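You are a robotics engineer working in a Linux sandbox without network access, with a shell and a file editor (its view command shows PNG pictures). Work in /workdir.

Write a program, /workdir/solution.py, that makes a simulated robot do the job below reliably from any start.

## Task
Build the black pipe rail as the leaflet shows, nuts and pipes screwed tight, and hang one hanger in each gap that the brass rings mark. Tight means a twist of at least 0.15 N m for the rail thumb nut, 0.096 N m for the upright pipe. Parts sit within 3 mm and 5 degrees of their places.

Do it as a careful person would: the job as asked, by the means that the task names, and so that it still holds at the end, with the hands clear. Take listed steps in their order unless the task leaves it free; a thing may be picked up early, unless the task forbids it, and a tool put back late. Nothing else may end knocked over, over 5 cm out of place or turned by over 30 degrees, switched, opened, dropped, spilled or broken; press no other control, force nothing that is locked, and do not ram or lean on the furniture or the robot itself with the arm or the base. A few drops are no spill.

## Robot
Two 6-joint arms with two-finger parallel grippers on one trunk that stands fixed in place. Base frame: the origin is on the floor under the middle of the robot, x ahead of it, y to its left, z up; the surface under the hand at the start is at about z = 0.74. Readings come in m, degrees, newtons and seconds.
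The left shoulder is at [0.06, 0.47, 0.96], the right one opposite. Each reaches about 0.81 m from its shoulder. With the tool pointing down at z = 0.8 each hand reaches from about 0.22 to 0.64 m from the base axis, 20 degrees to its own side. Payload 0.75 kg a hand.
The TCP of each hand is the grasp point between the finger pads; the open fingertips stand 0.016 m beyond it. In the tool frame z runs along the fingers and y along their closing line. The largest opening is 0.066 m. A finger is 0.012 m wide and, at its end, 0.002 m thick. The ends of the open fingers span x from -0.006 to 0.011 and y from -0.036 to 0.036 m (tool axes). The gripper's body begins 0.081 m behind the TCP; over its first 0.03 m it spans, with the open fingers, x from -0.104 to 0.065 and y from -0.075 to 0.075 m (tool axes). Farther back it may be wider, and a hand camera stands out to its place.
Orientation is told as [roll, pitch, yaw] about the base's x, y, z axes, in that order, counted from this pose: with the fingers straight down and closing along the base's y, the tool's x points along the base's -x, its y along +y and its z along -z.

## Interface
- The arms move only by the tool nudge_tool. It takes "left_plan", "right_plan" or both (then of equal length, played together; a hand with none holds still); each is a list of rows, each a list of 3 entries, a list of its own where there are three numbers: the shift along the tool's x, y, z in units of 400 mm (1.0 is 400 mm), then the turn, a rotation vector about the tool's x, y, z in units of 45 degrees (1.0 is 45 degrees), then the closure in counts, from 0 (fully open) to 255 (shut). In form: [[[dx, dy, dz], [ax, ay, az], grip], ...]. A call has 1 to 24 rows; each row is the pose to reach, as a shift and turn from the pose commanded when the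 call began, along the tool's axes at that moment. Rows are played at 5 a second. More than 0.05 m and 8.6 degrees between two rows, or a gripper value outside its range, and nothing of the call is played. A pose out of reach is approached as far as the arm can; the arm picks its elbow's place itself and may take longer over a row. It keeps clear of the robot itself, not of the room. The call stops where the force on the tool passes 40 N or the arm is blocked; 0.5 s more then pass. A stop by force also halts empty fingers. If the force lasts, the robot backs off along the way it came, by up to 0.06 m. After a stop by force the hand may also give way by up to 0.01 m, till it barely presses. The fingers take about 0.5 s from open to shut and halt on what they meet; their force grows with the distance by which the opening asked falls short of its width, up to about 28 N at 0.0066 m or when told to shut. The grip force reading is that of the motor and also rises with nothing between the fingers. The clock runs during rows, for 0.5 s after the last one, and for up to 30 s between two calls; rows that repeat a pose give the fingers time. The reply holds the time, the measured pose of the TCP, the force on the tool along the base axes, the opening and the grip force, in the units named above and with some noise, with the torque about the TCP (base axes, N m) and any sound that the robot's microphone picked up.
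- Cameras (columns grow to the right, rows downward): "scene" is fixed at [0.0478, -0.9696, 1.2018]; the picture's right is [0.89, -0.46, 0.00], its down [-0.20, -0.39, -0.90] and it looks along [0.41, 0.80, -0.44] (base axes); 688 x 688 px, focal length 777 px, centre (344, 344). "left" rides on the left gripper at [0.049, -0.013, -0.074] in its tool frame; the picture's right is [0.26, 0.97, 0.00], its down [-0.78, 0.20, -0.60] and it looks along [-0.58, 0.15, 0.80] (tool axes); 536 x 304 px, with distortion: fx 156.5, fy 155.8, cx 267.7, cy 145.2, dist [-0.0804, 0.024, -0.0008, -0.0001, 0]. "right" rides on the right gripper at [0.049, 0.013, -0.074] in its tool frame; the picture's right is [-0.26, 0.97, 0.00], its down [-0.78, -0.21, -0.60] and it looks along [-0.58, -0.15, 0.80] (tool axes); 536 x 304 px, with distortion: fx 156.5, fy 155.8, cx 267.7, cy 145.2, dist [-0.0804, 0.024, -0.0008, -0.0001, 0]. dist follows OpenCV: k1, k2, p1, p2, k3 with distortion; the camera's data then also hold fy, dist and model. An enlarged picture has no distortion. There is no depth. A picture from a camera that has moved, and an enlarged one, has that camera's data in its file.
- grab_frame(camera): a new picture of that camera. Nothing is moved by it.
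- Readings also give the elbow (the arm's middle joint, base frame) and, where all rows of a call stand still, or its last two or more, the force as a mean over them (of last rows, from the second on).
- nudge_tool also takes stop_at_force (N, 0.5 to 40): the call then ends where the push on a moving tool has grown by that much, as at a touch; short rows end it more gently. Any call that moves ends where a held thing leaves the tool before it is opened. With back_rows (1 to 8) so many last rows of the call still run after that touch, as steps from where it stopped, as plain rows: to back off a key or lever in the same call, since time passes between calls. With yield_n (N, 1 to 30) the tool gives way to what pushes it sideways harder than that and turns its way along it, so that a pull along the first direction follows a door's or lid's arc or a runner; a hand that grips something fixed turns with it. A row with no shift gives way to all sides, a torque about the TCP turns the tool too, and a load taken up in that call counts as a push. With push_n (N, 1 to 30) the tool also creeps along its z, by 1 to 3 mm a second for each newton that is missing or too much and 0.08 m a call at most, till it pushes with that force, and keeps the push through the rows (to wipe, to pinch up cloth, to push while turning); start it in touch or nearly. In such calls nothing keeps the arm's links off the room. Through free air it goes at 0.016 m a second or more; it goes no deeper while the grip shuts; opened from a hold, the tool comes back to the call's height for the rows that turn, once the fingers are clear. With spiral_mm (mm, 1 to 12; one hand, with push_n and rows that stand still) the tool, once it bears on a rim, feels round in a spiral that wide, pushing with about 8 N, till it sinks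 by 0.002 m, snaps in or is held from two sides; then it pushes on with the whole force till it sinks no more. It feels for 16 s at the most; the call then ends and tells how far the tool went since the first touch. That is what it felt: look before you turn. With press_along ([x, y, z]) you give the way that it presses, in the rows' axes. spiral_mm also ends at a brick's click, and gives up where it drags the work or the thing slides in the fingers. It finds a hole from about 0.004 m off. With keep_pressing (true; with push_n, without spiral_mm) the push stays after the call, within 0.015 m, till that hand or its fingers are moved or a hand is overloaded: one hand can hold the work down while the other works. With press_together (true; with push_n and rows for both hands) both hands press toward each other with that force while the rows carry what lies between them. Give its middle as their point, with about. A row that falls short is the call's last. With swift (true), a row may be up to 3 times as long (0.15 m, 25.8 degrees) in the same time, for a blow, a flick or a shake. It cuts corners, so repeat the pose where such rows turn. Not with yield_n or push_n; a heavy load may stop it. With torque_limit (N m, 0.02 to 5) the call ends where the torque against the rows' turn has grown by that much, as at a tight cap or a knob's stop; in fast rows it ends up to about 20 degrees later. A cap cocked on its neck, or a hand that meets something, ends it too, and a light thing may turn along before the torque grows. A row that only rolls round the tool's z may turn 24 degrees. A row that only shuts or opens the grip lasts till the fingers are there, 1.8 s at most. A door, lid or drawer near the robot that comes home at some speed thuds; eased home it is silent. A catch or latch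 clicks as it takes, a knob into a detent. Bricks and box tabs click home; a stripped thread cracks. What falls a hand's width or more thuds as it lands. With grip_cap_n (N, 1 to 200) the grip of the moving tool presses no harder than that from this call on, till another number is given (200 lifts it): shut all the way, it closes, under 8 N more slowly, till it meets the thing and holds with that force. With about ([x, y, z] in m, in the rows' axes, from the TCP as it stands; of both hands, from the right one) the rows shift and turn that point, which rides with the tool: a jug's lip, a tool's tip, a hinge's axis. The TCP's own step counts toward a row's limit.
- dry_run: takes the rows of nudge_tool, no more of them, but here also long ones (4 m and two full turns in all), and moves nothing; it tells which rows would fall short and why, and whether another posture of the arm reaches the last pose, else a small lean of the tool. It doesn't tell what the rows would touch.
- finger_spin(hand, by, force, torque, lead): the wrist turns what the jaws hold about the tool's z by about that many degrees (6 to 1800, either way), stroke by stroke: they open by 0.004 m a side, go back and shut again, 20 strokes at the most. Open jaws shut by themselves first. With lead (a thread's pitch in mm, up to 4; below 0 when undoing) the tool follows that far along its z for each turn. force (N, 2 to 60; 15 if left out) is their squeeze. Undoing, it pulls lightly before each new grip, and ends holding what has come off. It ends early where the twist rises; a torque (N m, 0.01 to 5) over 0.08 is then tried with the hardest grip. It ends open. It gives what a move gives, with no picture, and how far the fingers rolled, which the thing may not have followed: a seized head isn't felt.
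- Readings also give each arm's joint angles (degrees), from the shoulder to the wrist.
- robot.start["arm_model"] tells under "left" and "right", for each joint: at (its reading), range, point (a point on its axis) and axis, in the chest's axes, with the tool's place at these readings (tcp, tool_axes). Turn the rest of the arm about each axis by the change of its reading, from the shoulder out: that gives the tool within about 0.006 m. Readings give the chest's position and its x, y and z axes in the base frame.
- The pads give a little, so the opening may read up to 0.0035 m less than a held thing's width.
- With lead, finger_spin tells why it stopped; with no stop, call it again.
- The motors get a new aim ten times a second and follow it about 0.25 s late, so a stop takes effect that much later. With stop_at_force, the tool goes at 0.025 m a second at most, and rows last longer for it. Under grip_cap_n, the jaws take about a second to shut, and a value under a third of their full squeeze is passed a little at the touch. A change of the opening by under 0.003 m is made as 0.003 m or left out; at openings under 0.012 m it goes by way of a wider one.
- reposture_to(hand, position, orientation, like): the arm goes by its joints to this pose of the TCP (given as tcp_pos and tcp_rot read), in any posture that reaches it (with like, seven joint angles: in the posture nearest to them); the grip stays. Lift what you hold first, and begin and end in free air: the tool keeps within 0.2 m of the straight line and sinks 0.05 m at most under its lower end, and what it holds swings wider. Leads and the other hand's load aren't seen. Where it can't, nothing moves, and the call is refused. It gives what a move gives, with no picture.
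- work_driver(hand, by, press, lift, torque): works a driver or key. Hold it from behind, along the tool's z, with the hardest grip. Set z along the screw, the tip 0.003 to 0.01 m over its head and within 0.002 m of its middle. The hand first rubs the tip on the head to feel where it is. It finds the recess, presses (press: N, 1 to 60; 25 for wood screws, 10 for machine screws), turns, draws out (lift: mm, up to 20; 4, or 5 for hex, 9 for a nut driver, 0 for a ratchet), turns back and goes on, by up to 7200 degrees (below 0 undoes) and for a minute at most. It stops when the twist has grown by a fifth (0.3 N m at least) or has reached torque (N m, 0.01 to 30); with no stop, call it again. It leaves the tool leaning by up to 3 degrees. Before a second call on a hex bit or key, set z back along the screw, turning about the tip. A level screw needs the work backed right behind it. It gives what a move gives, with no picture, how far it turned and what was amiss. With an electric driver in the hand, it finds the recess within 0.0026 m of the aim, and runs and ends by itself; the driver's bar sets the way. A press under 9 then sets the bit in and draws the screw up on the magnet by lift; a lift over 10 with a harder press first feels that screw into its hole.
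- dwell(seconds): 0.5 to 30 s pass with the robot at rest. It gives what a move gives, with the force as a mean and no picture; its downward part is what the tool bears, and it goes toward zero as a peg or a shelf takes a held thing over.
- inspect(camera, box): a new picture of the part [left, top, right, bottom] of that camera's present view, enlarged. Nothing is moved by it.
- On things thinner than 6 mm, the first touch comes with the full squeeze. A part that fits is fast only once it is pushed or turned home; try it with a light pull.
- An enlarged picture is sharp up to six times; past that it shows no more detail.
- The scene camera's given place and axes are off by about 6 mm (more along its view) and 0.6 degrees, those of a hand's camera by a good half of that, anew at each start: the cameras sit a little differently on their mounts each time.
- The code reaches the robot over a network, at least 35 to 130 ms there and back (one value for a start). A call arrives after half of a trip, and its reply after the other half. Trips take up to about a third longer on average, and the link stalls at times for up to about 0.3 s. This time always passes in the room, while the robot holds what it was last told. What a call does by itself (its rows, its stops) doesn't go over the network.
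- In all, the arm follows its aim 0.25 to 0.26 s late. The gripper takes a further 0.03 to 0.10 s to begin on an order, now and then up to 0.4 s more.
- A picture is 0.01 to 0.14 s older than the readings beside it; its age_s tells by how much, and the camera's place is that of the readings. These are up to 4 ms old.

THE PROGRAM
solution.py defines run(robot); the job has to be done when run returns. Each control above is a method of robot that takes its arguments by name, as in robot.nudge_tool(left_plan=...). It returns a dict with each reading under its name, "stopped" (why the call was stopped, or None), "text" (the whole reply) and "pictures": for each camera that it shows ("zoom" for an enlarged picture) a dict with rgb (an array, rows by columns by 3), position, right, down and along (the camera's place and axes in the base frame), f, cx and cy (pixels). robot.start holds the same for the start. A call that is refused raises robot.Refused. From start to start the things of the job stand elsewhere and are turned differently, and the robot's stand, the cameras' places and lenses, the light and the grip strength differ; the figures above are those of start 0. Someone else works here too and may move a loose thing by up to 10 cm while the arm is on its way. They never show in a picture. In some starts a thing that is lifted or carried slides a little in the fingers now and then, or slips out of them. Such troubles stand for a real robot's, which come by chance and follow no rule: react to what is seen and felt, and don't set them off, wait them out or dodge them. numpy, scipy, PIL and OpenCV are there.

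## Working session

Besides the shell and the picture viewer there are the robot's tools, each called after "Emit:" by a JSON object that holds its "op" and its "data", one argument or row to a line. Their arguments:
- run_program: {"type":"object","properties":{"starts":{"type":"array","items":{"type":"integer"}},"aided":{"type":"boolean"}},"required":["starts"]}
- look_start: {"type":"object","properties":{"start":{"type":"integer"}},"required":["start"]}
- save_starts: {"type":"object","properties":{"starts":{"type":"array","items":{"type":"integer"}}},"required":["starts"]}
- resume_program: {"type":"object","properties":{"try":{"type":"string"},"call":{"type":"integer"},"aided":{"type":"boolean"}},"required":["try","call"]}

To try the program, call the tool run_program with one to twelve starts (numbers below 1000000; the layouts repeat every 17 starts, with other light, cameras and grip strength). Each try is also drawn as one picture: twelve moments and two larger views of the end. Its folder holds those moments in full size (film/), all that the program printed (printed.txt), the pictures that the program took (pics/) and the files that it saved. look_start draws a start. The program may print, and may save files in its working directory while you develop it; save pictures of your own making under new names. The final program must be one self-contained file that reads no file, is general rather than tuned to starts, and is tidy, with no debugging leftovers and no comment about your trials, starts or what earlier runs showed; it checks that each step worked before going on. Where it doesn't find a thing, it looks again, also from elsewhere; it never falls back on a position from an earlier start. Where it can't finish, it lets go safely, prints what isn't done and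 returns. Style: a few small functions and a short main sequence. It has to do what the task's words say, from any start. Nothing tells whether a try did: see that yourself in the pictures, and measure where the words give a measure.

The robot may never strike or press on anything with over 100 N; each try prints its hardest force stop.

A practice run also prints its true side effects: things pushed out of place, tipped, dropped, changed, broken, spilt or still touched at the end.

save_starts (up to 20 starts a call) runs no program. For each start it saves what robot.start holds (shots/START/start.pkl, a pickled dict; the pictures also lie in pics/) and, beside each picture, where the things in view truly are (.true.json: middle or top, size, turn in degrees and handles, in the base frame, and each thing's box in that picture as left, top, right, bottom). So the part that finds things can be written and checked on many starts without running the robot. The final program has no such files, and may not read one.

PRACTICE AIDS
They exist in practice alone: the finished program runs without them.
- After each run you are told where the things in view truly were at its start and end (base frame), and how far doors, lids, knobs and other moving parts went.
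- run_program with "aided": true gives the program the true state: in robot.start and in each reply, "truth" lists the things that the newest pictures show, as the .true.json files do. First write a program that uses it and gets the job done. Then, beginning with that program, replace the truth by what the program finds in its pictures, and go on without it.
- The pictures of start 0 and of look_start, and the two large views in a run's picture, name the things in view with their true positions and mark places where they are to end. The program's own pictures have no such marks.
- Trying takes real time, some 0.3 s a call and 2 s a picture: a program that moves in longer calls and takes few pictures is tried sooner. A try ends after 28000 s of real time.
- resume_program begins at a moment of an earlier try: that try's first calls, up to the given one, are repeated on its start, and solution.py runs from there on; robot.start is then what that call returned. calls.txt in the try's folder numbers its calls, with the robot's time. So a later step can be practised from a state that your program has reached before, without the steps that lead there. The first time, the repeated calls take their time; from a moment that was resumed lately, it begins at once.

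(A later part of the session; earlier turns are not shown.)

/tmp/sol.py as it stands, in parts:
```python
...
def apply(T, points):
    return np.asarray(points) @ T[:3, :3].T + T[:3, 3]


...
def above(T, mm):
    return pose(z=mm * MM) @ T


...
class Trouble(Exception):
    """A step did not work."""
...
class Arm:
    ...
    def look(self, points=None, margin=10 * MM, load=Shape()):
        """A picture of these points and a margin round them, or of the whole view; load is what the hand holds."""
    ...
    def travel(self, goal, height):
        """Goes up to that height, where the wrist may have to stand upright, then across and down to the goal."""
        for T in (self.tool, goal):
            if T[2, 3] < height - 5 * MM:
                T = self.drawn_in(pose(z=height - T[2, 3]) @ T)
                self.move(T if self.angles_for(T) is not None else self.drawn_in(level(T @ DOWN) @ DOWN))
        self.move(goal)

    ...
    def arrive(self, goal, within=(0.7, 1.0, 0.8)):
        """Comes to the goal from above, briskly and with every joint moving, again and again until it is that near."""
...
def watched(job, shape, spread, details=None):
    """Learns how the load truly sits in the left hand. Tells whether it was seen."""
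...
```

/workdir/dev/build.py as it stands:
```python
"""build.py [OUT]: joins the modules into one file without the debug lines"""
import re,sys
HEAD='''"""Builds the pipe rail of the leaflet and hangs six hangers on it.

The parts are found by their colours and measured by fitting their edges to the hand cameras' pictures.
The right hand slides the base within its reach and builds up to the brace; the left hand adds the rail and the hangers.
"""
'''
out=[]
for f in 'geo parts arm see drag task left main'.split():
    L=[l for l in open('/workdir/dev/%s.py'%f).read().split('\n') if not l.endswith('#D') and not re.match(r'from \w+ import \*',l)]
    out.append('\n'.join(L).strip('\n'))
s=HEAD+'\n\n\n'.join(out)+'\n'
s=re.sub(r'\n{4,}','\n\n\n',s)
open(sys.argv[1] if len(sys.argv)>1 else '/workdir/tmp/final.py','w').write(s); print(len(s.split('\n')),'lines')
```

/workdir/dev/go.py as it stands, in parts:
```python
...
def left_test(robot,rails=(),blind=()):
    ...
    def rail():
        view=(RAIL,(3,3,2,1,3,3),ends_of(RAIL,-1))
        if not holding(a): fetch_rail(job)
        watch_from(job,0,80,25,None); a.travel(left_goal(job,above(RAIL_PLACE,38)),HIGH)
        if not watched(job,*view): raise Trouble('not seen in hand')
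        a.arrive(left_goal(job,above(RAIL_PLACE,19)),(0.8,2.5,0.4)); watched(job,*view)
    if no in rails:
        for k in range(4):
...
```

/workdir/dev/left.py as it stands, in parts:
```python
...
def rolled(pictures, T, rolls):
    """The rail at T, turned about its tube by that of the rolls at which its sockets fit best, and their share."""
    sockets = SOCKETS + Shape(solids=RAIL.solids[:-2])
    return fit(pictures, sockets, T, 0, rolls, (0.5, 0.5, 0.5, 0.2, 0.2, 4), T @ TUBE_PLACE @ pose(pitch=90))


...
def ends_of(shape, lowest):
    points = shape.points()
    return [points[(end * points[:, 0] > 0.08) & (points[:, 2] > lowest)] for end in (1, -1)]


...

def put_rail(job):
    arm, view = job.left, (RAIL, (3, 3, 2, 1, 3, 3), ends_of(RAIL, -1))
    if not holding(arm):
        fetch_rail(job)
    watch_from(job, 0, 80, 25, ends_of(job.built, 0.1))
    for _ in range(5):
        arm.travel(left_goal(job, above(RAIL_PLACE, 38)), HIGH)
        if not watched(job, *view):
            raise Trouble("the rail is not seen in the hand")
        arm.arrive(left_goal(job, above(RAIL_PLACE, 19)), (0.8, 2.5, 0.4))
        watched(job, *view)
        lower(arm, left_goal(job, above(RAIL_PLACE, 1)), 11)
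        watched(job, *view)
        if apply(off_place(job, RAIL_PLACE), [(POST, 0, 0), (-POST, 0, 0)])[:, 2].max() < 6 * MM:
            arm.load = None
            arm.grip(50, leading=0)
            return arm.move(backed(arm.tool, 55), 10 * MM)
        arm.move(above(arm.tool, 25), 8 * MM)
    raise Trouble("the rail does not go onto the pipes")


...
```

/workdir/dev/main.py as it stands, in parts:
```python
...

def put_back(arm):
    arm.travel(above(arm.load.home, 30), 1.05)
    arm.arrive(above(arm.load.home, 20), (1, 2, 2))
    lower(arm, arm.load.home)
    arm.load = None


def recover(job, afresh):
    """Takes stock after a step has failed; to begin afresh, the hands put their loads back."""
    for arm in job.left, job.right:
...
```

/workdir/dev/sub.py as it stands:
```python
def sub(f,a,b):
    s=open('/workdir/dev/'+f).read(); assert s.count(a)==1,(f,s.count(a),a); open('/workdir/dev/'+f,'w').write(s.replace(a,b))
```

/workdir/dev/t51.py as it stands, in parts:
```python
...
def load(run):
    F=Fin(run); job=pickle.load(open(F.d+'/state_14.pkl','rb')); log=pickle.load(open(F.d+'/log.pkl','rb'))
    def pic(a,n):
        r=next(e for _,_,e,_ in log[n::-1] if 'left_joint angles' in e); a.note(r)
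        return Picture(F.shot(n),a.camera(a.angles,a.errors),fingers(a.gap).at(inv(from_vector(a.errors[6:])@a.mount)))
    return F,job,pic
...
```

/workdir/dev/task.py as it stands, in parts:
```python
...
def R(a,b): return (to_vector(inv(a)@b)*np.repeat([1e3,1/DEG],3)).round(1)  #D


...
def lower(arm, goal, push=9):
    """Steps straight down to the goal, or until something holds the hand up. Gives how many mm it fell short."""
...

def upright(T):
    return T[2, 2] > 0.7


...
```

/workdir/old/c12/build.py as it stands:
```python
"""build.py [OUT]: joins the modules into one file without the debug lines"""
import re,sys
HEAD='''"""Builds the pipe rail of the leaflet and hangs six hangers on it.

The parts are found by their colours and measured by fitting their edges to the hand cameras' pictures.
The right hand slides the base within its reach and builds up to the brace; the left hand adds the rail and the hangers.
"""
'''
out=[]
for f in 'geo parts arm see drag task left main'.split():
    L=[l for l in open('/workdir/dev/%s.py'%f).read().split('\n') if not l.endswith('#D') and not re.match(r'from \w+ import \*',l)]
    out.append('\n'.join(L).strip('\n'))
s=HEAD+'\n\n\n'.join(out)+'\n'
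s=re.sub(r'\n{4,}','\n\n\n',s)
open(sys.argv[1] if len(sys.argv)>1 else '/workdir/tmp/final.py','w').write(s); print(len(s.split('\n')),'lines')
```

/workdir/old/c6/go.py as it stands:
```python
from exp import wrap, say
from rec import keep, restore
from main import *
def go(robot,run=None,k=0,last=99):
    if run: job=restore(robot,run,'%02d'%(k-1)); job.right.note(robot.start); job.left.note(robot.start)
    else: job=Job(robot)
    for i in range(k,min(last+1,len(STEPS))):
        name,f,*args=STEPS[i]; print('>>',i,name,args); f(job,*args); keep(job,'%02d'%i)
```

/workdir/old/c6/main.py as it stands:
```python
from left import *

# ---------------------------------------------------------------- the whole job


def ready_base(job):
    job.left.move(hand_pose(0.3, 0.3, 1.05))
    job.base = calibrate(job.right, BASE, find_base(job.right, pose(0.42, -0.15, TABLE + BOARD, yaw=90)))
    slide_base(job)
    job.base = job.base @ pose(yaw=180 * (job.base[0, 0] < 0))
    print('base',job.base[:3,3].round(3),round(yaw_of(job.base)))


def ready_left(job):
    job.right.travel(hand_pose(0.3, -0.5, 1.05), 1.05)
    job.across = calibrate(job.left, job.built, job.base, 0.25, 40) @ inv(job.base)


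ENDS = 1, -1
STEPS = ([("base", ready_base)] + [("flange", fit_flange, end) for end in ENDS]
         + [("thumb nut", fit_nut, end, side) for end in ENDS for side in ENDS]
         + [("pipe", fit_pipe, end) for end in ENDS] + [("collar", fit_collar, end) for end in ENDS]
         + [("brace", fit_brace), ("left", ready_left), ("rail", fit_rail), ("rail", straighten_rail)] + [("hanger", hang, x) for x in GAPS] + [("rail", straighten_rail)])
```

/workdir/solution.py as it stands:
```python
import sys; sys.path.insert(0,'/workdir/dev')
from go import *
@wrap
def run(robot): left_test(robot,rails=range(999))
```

```bash
cd /workdir/dev; ls ../runs/070_start253 | head; cat > /tmp/x.py <<'E'
from sub import sub
sub('left.py','''def put_rail(job):
''','''def watch_sockets(job):
    """Learns how the rail has rolled between the fingers; if it has gone too far round, it is put back."""
    arm, hand = job.left, inv(job.across) @ job.left.tool
    guess = hand @ arm.load.held
    T, share = rolled([job.right.look(apply(guess, end), 20 * MM) for end in ends_of(RAIL, -1)], guess, range(0, 360, 3))
    print('  rolled',R(guess,T),'%.2f'%share)  #D
    if share > 0.45 and T[:3, 2] @ guess[:3, 2] < np.cos(25 * DEG):
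        put_back(arm)
        raise Trouble("the rail was held the wrong way round")
    if share > 0.45:
        arm.load = arm.load._replace(held=inv(hand) @ T)


def put_rail(job):
''')
sub('left.py','''            raise Trouble("the rail is not seen in the hand")
''','''            raise Trouble("the rail is not seen in the hand")
        watch_sockets(job)
''')
sub('main.py','''def put_back(arm):
    arm.travel(above(arm.load.home, 30), 1.05)
    arm.arrive(above(arm.load.home, 20), (1, 2, 2))
    lower(arm, arm.load.home)
    arm.load = None


''','')
sub('task.py','''def upright(T):
''','''def put_back(arm):
    arm.travel(above(arm.load.home, 30), 1.05)
    arm.arrive(above(arm.load.home, 20), (1, 2, 2))
    lower(arm, arm.load.home)
    arm.load = None


def upright(T):
''')
E
PYTHONPATH=.:$PYTHONPATH python /tmp/x.py; sed -n 1,130p task.py
```

```text
from drag import *

# ---------------------------------------------------------------- taking and placing with the right hand; heights are in mm

SAFE = 0.97
PLATFORM = np.array([(0.19, y, z) for y in np.arange(-0.7, 0.7, 0.01) for z in (0.78, 0.83)])
BASE_TOP = np.array([(x, y, 0) for x in range(-164, 165, 8) for y in range(-64, 65, 8)]) * MM
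SMALL = "nut", "collar"

# How a part is held: the fingertips' height on it and their offset, its width, the opening, and the hand's turns.
# How it goes in: its turns, its holes, the heights over its place of the rim and of letting go, and the twist that it needs.
Handling = namedtuple("Handling", "tips aside width opening grips turns holes rim lowest torque")
HANDLING = {"flange": Handling(7, -2.5, 27.5, 36, (0, 180), (0, 180), [(0, STUD, 0), (0, -STUD, 0)], 21, -1, 0),
            "nut": Handling(8, -1, 23, 36, ROUND, ROUND, [(0, 0, 0)], 16, 8, 0.15),
            "pipe": Handling(120, -2.5, 16.5, 54, ROUND, ROUND, [(0, 0, 0)], 11, 4, 0.096),
            "collar": Handling(8, -2.5, 24.5, 38, ROUND, ROUND, [(0, 0, 0)], 139, 45, 0),
            "brace": Handling(-6, 10, 43.5, 60, (0, 180), (0, 180), [(POST, 0, 0), (-POST, 0, 0)], 119, -1, 0)}
def R(a,b): return (to_vector(inv(a)@b)*np.repeat([1e3,1/DEG],3)).round(1)  #D


class Job:
    """The two arms and what is known of the work: the base's pose, what is built on it, and what lies about."""

    def __init__(self, robot):
        self.right, self.left = Arm(robot, "right"), Arm(robot, "left")
        self.base, self.built = pose(0.42, -0.15, TABLE + BOARD, yaw=90), BASE
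        self.needed = 2 * ["flange", "nut", "nut", "pipe", "collar"] + ["brace"]
        self.things, self.bumps, self.clutter, self.edge = [], [], None, None
        self.anchor, self.across, self.slots, self.retries = None, None, [], 0

    def jitter(self, size, count=None):
        """Random offsets that grow from the second retry on, so that a step does not keep failing in the same way."""
        return RANDOM.normal(0, size * max(self.retries - 1, 0), count)

    def obstacles(self):
        loose = [apply(T, SHAPES[name].points()) for name, T in self.things]
        return np.concatenate(loose + [apply(self.base, np.r_[self.built.points(), BASE_TOP]), PLATFORM])

    def rims(self):
        """Points on the rims of the trays."""
        trays = cv2.morphologyEx(self.clutter, cv2.MORPH_OPEN, np.ones((21, 21)))
        return np.insert(AREA[trays > cv2.erode(trays, np.ones((3, 3)))], 2, TRAY_RIM, axis=1)

    def known(self):
        return join([self.built.at(self.base)] + [SHAPES[name].at(T) for name, T in self.things])

    def screen(self):
        """What is built, in the right tool's frame."""
        return self.built.at(inv(self.right.tool) @ self.base)

    def close_up(self, look, guess):
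        name, rest, _ = look.parts[0]
        return self.right.look(apply(guess @ rest, SHAPES[name].points()), 15 * MM, self.screen())

    def loose(self, name):
        return [T for thing, T in self.things if thing == name]

    def missing(self):
        return Counter(self.needed) - Counter(name for name, _ in self.things)

    def add(self, least, match, name, T):
        """Adds a part to the things if it matches well enough and is no piece of something known. Tells whether it matches."""
        SEEN(self.right,self.right.last,SHAPES[name],T,match if match<1.1 else match/1e3)  #D
        if match > least and not inside(self.known(), name, T):
            self.things = [thing for thing in self.things if not inside(SHAPES[name].at(T), *thing)] + [(name, T)]
        return match > least


def survey(job, turn):
    """Looks at all that the right hand can reach and adds the standing parts to the things. Gives the pictures."""
    arm, pictures = job.right, []
    for x, y, yaw in SURVEY:
        arm.travel(arm.drawn_in(hand_pose(x, y, 1.02, yaw + turn, -15)), 1.02)
        pictures.append(arm.look())
        for look in STANDING if job.needed else []:
            for guess in unknown_spots(pictures[-1], look, job.base, job.known):
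                job.add(look.least, *identify([job.close_up(look, guess)], look, guess))
    return pictures


def search_fallen(job, pictures):
    """Looks from two sides at each spot of the pictures that may be a missing part."""
    arm = job.right
    for look in FALLEN:
        tried = [(0, 0)]
        for guess in (guess for picture in pictures for guess in unknown_spots(picture, look, job.base, job.known)):
            names = {name for name, _, _ in look.parts} & set(job.missing())
            if not names:
                break
            if norm(tried - guess[:2, 3], axis=1).min() > 0.01:
                tried.append(guess[:2, 3])
                views = []
                for aside in -0.06, 0.06:
                    arm.travel(arm.drawn_in(hand_pose(max(guess[0, 3], 0.27), guess[1, 3] + aside, 0.98, 0, -4)), 0.98)
                    views.append(job.close_up(look, guess))
                if not job.add(look.least, *identify(views, look, guess)) and look.cue is brass:
                    job.add(200, *identify_tumbled(views, names, guess))


def look_round(job):
    """Finds the loose parts, from other sides too if some are missing."""
    job.things, pictures = [], []
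    for turn in 0, 40, -40:
        pictures += survey(job, turn + job.jitter(3))
        search_fallen(job, pictures[-len(SURVEY):])
        print('survey',' '.join('%s(%d,%d%s)'%(n[0],*T[:2,3]*1e3,' %.1f'%T[2,2] if T[2,2]<.98 else '') for n,T in sorted(job.things,key=lambda t:t[0])))  #D
        if not job.missing():
            break
    job.clutter, job.edge = clutter(pictures, job.base)


def pinch(tips, yaw, aside, tilt=0):
    """The tool's pose in a part's frame with the fingertips at this height, tilted about the pads."""
    return hand_pose(0, 0, (tips + 7) * MM, yaw, tilt) @ pose(aside * MM, 0, -9 * MM)


def best_of(job, tools, opening, points, favour=0):
    """The index of the tool's pose that is within reach, clear of the points and the robot, and tilts and turns the wrist least."""
    arm, hand = job.right, fingers(opening * MM) + PALM + CAMERA

    def merit(tool):
        return min(hand.distance(apply(inv(tool), points)), 0.012) - 0.2 * tool[2, 2] - 0.01 * arm.strain(tool)
    merits = np.array([merit(tool) for tool in tools]) + favour + job.jitter(0.001, len(tools))
    for k in np.argsort(-merits):
        if merits[k] > -np.inf and arm.clears_body(tools[k]):
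            return k
    raise Trouble("the hand does not get there")


def lower(arm, goal, push=9):
```

```bash
cd /workdir/dev; cat > /tmp/x.py <<'E'
from sub import sub
sub('go.py','''        if not watched(job,*view): raise Trouble('not seen in hand')
''','''        if not watched(job,*view): raise Trouble('not seen in hand')
        watch_sockets(job)
''')
E
PYTHONPATH=.:$PYTHONPATH python /tmp/x.py; python -c "import go"; python build.py /tmp/sol.py; wc /tmp/sol.py; python -m pyflakes /tmp/sol.py 2>&1 | head; nproc
```

```text
1969 lines
 1968 12940 93851 /tmp/sol.py
python3.13: No module named pyflakes
2
```

Emit:
{"op": "run_program", "data": {
  "starts": [240,246,243,244]
}}

```text
start 240: the program ran to its end; ended at 341 s after 272 calls; force stops 0; side effects: rail top is still touched; rail top does not stay where it was left; picture: runs/075_start240/film.png
truly, at the start (base frame, m): oak base middle [0.492, -0.15, 0.761], turned 105.0 degrees; pipe flange middle [0.422, -0.4, 0.752], turned -90.0 degrees; brass collar middle [0.535, -0.405, 0.754], turned 138.0 degrees; pipe flange middle [0.422, -0.492, 0.752], turned -90.0 degrees; brass collar middle [0.504, -0.456, 0.754], turned 72.0 degrees; oak brace middle [0.47, -0.564, 0.763], turned 0.0 degrees; top rail middle [0.463, 0.267, 0.765], turned 2.0 degrees; small hanger middle [0.342, 0.145, 0.796], turned 2.0 degrees; small hanger middle [0.376, 0.146, 0.796], turned 2.0 degrees; small hanger middle [0.41, 0.147, 0.796], turned 2.0 degrees; small hanger middle [0.444, 0.148, 0.796], turned 2.0 degrees; small hanger middle [0.478, 0.15, 0.796], turned 2.0 degrees; small hanger middle [0.512, 0.151, 0.796], turned 2.0 degrees; rail thumb nut middle [0.329, -0.34,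 0.752], turned 81.0 degrees; rail thumb nut middle [0.345, -0.424, 0.754], turned -90.0 degrees; upright pipe middle [0.585, -0.4, 0.819], turned -90.0 degrees
truly, at the end (base frame, m): oak base middle [0.492, -0.15, 0.761], turned 105.0 degrees; pipe flange middle [0.422, -0.4, 0.752], turned -90.0 degrees; brass collar middle [0.535, -0.405, 0.754], turned 138.0 degrees; pipe flange middle [0.422, -0.492, 0.752], turned -90.0 degrees; brass collar middle [0.504, -0.456, 0.754], turned 72.0 degrees; oak brace middle [0.47, -0.564, 0.763], turned 0.0 degrees; top rail middle [0.411, -0.122, 0.946], turned -164.0 degrees; small hanger middle [0.343, 0.127, 0.796], turned 2.0 degrees; small hanger middle [0.377, 0.127, 0.796], turned 2.0 degrees; small hanger middle [0.411, 0.132, 0.796], turned 2.0 degrees; small hanger middle [0.445, 0.129, 0.796], turned 2.0 degrees; small hanger middle [0.479, 0.134, 0.796], turned 1.0 degrees; small hanger middle [0.513, 0.131, 0.796], turned 2.0 degrees; rail thumb nut middle [0.329, -0.34, 0.752], turned 81.0 degrees; rail thumb nut middle [0.345, -0.424, 0.754], turned -90.0 degrees; upright pipe middle [0.585, -0.4, 0.819], turned -90.0 degrees
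call 169 Trouble('the rail had to be turned over') fetch_rail < rail
DONE

start 246: the program ran to its end; ended at 397 s after 281 calls; force stops 0; side effects: rail top is still touched; rail top does not stay where it was left; picture: runs/075_start246/film.png
truly, at the start (base frame, m): oak base middle [0.409, -0.084, 0.761], turned 9.0 degrees; pipe flange middle [0.364, -0.406, 0.752], turned -90.0 degrees; brass collar middle [0.505, -0.335, 0.75], turned -36.0 degrees; pipe flange middle [0.365, -0.498, 0.752], turned -90.0 degrees; brass collar middle [0.449, -0.471, 0.754], turned -34.0 degrees; oak brace middle [0.413, -0.57, 0.763], turned 0.0 degrees; top rail middle [0.399, 0.326, 0.763], turned 23.0 degrees; small hanger middle [0.292, 0.145, 0.796], turned -4.0 degrees; small hanger middle [0.326, 0.143, 0.796], turned -4.0 degrees; small hanger middle [0.36, 0.14, 0.796], turned -4.0 degrees; small hanger middle [0.394, 0.138, 0.796], turned -4.0 degrees; small hanger middle [0.428, 0.136, 0.796], turned -4.0 degrees; small hanger middle [0.462, 0.133, 0.796], turned -4.0 degrees; rail thumb nut middle [0.287, -0.388, 0.754], turned -90.0 degrees; rail thumb nut middle [0.287, -0.431, 0.754], turned -90.0 degrees; upright pipe middle [0.527, -0.405, 0.819], turned -90.0 degrees
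truly, at the end (base frame, m): oak base middle [0.409, -0.084, 0.761], turned 9.0 degrees; pipe flange middle [0.364, -0.406, 0.752], turned -90.0 degrees; brass collar middle [0.505, -0.335, 0.75], turned -36.0 degrees; pipe flange middle [0.365, -0.498, 0.752], turned -90.0 degrees; brass collar middle [0.449, -0.471, 0.754], turned -34.0 degrees; oak brace middle [0.413, -0.57, 0.763], turned 0.0 degrees; top rail middle [0.413, -0.122, 0.945], turned -164.0 degrees; small hanger middle [0.203, 0.148, 0.796], turned -15.0 degrees; small hanger middle [0.235, 0.136, 0.796], turned -15.0 degrees; small hanger middle [0.268, 0.129, 0.796], turned -14.0 degrees; small hanger middle [0.301, 0.123, 0.796], turned -14.0 degrees; small hanger middle [0.335, 0.117, 0.796], turned -15.0 degrees; small hanger middle [0.366, 0.1, 0.796], turned -15.0 degrees; rail thumb nut middle [0.287, -0.388, 0.754], turned -90.0 degrees; rail thumb nut middle [0.287, -0.431, 0.754], turned -90.0 degrees; upright pipe middle [0.527, -0.405, 0.819], turned -90.0 degrees
call 114 Trouble('stopped in row 5 (left hand): the held thing left the tool') play < follow < move < seize < take_left < 
DONE

start 243: the program ran to its end; ended at 430 s after 318 calls; force stops 0; side effects: rail hanger0 is still touched; rail top is still touched; rail top does not stay where it was left; picture: runs/075_start243/film.png
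truly, at the start (base frame, m): oak base middle [0.413, -0.065, 0.761], turned -13.0 degrees; pipe flange middle [0.381, -0.354, 0.752], turned -93.0 degrees; brass collar middle [0.458, -0.352, 0.754], turned -175.0 degrees; pipe flange middle [0.376, -0.446, 0.752], turned -93.0 degrees; brass collar middle [0.464, -0.45, 0.754], turned -93.0 degrees; oak brace middle [0.421, -0.52, 0.763], turned -3.0 degrees; top rail middle [0.42, 0.36, 0.763], turned 16.0 degrees; small hanger middle [0.299, 0.188, 0.796], turned 3.0 degrees; small hanger middle [0.333, 0.19, 0.796], turned 3.0 degrees; small hanger middle [0.367, 0.192, 0.796], turned 3.0 degrees; small hanger middle [0.401, 0.193, 0.796], turned 3.0 degrees; small hanger middle [0.435, 0.195, 0.796], turned 3.0 degrees; small hanger middle [0.469, 0.197, 0.796], turned 3.0 degrees; rail thumb nut middle [0.286, -0.323, 0.754], turned -65.0 degrees; rail thumb nut middle [0.303, -0.374, 0.754], turned -93.0 degrees; upright pipe middle [0.544, -0.362, 0.819], turned -93.0 degrees
truly, at the end (base frame, m): oak base middle [0.413, -0.065, 0.761], turned -13.0 degrees; pipe flange middle [0.381, -0.354, 0.752], turned -93.0 degrees; brass collar middle [0.458, -0.352, 0.754], turned -175.0 degrees; pipe flange middle [0.376, -0.446, 0.752], turned -93.0 degrees; brass collar middle [0.464, -0.45, 0.754], turned -93.0 degrees; oak brace middle [0.421, -0.52, 0.763], turned -3.0 degrees; top rail middle [0.419, -0.124, 0.943], turned -165.0 degrees; small hanger middle [0.182, 0.259, 0.796], turned -5.0 degrees; small hanger middle [0.212, 0.242, 0.796], turned -6.0 degrees; small hanger middle [0.246, 0.24, 0.796], turned -6.0 degrees; small hanger middle [0.28, 0.236, 0.796], turned -6.0 degrees; small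 hanger middle [0.314, 0.232, 0.796], turned -6.0 degrees; small hanger middle [0.347, 0.23, 0.796], turned -6.0 degrees; rail thumb nut middle [0.286, -0.323, 0.754], turned -65.0 degrees; rail thumb nut middle [0.303, -0.374, 0.754], turned -93.0 degrees; upright pipe middle [0.544, -0.362, 0.819], turned -93.0 degrees
call 264 Trouble('the rail had to be turned over') fetch_rail < rail
DONE

start 244: the program ran to its end; ended at 339 s after 244 calls; force stops 3, the hardest at 48 N; side effects: tee basket was pushed out of place; picture: runs/075_start244/film.png
truly, at the start (base frame, m): oak base middle [0.483, -0.152, 0.761], turned 69.0 degrees; pipe flange middle [0.41, -0.404, 0.752], turned -89.0 degrees; brass collar middle [0.528, -0.439, 0.754], turned -88.0 degrees; pipe flange middle [0.412, -0.496, 0.752], turned -89.0 degrees; brass collar middle [0.5, -0.494, 0.754], turned -89.0 degrees; oak brace middle [0.462, -0.567, 0.763], turned 1.0 degrees; top rail middle [0.478, 0.266, 0.765], turned -1.0 degrees; small hanger middle [0.35, 0.151, 0.796], turned -1.0 degrees; small hanger middle [0.384, 0.15, 0.796], turned -1.0 degrees; small hanger middle [0.418, 0.149, 0.796], turned -1.0 degrees; small hanger middle [0.452, 0.148, 0.796], turned -1.0 degrees; small hanger middle [0.486, 0.147, 0.796], turned -1.0 degrees; small hanger middle [0.52, 0.147, 0.796], turned -1.0 degrees; rail thumb nut middle [0.333, -0.387, 0.754], turned -89.0 degrees; rail thumb nut middle [0.334, -0.43, 0.754], turned -89.0 degrees; upright pipe middle [0.573, -0.401, 0.819], turned -89.0 degrees
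truly, at the end (base frame, m): oak base middle [0.483, -0.152, 0.761], turned 69.0 degrees; pipe flange middle [0.41, -0.404, 0.752], turned -89.0 degrees; brass collar middle [0.528, -0.439, 0.754], turned -88.0 degrees; pipe flange middle [0.412, -0.496, 0.752], turned -89.0 degrees; brass collar middle [0.5, -0.494, 0.754], turned -89.0 degrees; oak brace middle [0.462, -0.567, 0.763], turned 1.0 degrees; top rail middle [0.49, 0.221, 0.771], turned -4.0 degrees; small hanger middle [0.436, 0.309, 0.796], turned -48.0 degrees; small hanger middle [0.466, 0.29, 0.796], turned -48.0 degrees; small hanger middle [0.503, 0.277, 0.796], turned -47.0 degrees; small hanger middle [0.538, 0.262, 0.796], turned -47.0 degrees; small hanger middle [0.614, 0.246, 0.746], turned -8.0 degrees; small hanger middle [0.548, 0.179, 0.796], turned -47.0 degrees; rail thumb nut middle [0.333, -0.387, 0.754], turned -89.0 degrees; rail thumb nut middle [0.334, -0.43, 0.754], turned -89.0 degrees; upright pipe middle [0.573, -0.401, 0.819], turned -89.0 degrees
call 186 Trouble('the rail had to be turned over') fetch_rail < rail
call 204 Trouble('stopped in row 7 (left hand): the force on the tool passed its limit at 48 N (the readings are from afte
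call 224 Trouble('stopped in row 7 (left hand): the force on the tool passed its limit at 44 N (the readings are from afte
call 244 Trouble('stopped in row 7 (left hand): the force on the tool passed its limit at 43 N (the readings are from afte
FAILED 1
```

```bash
cd /workdir; grep -h "rolled\|TROUBLE\|DROP\|>> " runs/075*/out.txt | cut -c1-150; cd dev; python build.py /workdir/solution.py; cp /workdir/solution.py ../old/final_c16a.py; cd ..; python - <<'E'
import ast,re
src=open('/workdir/solution.py').read(); t=ast.parse(src)
names=[n.name for n in ast.walk(t) if isinstance(n,(ast.FunctionDef,ast.ClassDef))]+[x.id for n in t.body if isinstance(n,ast.Assign) for tt in n.targets for x in ast.walk(tt) if isinstance(x,ast.Name)]
print([n for n in names if len(re.findall(r'\b'+n+r'\b',src))<2]); print(max(len(l) for l in src.split('\n'))); print([l for l in src.split('\n') if 'print(' in l or 'import ' in l])
import importlib.util; s=importlib.util.spec_from_file_location('s','/workdir/solution.py'); m=importlib.util.module_from_spec(s); s.loader.exec_module(m)
import builtins,symtable
def walk(tb):
    for sy in tb.get_symbols():
        if sy.is_global() and sy.is_referenced() and not hasattr(m,sy.get_name()) and not hasattr(builtins,sy.get_name()): print('undefined',sy.get_name(),tb.get_name())
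    for c in tb.get_children(): walk(c)
walk(symtable.symtable(src,'s','exec'))
E
df -h /workdir | tail -1
```

```text
>> rail 0
  rolled [ 0.   0.2 -0.3  0.3  0.   0. ] 0.62
DROP [461. 190. 930.] call 129
>> rail 1
TROUBLE call 169 Trouble('the rail had to be turned over') fetch_rail < rail
  rolled [-0.1 -1.4 -0.2 -3.1 -0.   0.1] 0.66
DROP [471. 249. 956.] call 220
>> rail 2
  rolled [ 0.1  0.6 -0.1  1.3 -0.  -0. ] 0.62
>> rail 0
  rolled [-0.1 -0.4 -0.2 -1.   0.   0. ] 0.68
DROP [441. 289. 990.] call 152
>> rail 1
  rolled [ 0.3 -3.6  0.3 -8.2  0.1 -0.3] 0.69
DROP [439. 227. 992.] call 215
>> rail 2
TROUBLE call 264 Trouble('the rail had to be turned over') fetch_rail < rail
  rolled [-0.1  0.1 -0.3 -0.   0.   0. ] 0.72
>> rail 0
  rolled [-0.  -0.  -0.2 -0.1  0.   0. ] 0.71
DROP [504. 258. 875.] call 134
>> rail 1
TROUBLE call 186 Trouble('the rail had to be turned over') fetch_rail < rail
TROUBLE call 204 Trouble('stopped in row 7 (left hand): the force on the tool passed its limit at 48 N (the readings are from after the stop)') play <
TROUBLE call 224 Trouble('stopped in row 7 (left hand): the force on the tool passed its limit at 44 N (the readings are from after the stop)') play <
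TROUBLE call 244 Trouble('stopped in row 7 (left hand): the force on the tool passed its limit at 43 N (the readings are from after the stop)') play <
>> rail 0
TROUBLE call 114 Trouble('stopped in row 5 (left hand): the held thing left the tool') play < follow < move < seize < take_left < fetch_rail < rail
  rolled [ 0.   0.  -0.4  0.   0.  -0. ] 0.68
DROP [424. 279. 949.] call 167
>> rail 1
  rolled [-0.   0.3 -0.2  0.6  0.   0. ] 0.64
DROP [424. 200. 979.] call 226
>> rail 2
  rolled [-0.   0.  -0.3 -0.1  0.   0. ] 0.70
1969 lines
['__add__']
135
['from collections import Counter, namedtuple', 'import cv2', 'import numpy as np', 'from numpy.linalg import inv, norm', 'from scipy.spatial import ConvexHull', 'from scipy.spatial.distance import cdist', 'from scipy.spatial.transform import Rotation', '            print(f"Trouble with {name} at {max(job.left.reply[\'time\'], job.right.reply[\'time\']):.0f} s: {trouble}")', '        print("The hands are not clear:", trouble)', '    print("Not done: " + ", ".join(step[0] for step in steps) if steps else "Done.")']
undefined x top
undefined y top
undefined z top
undefined yaw top
undefined pitch top
undefined k top
/dev/vda        252G  2.5G   79G   4% /
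```

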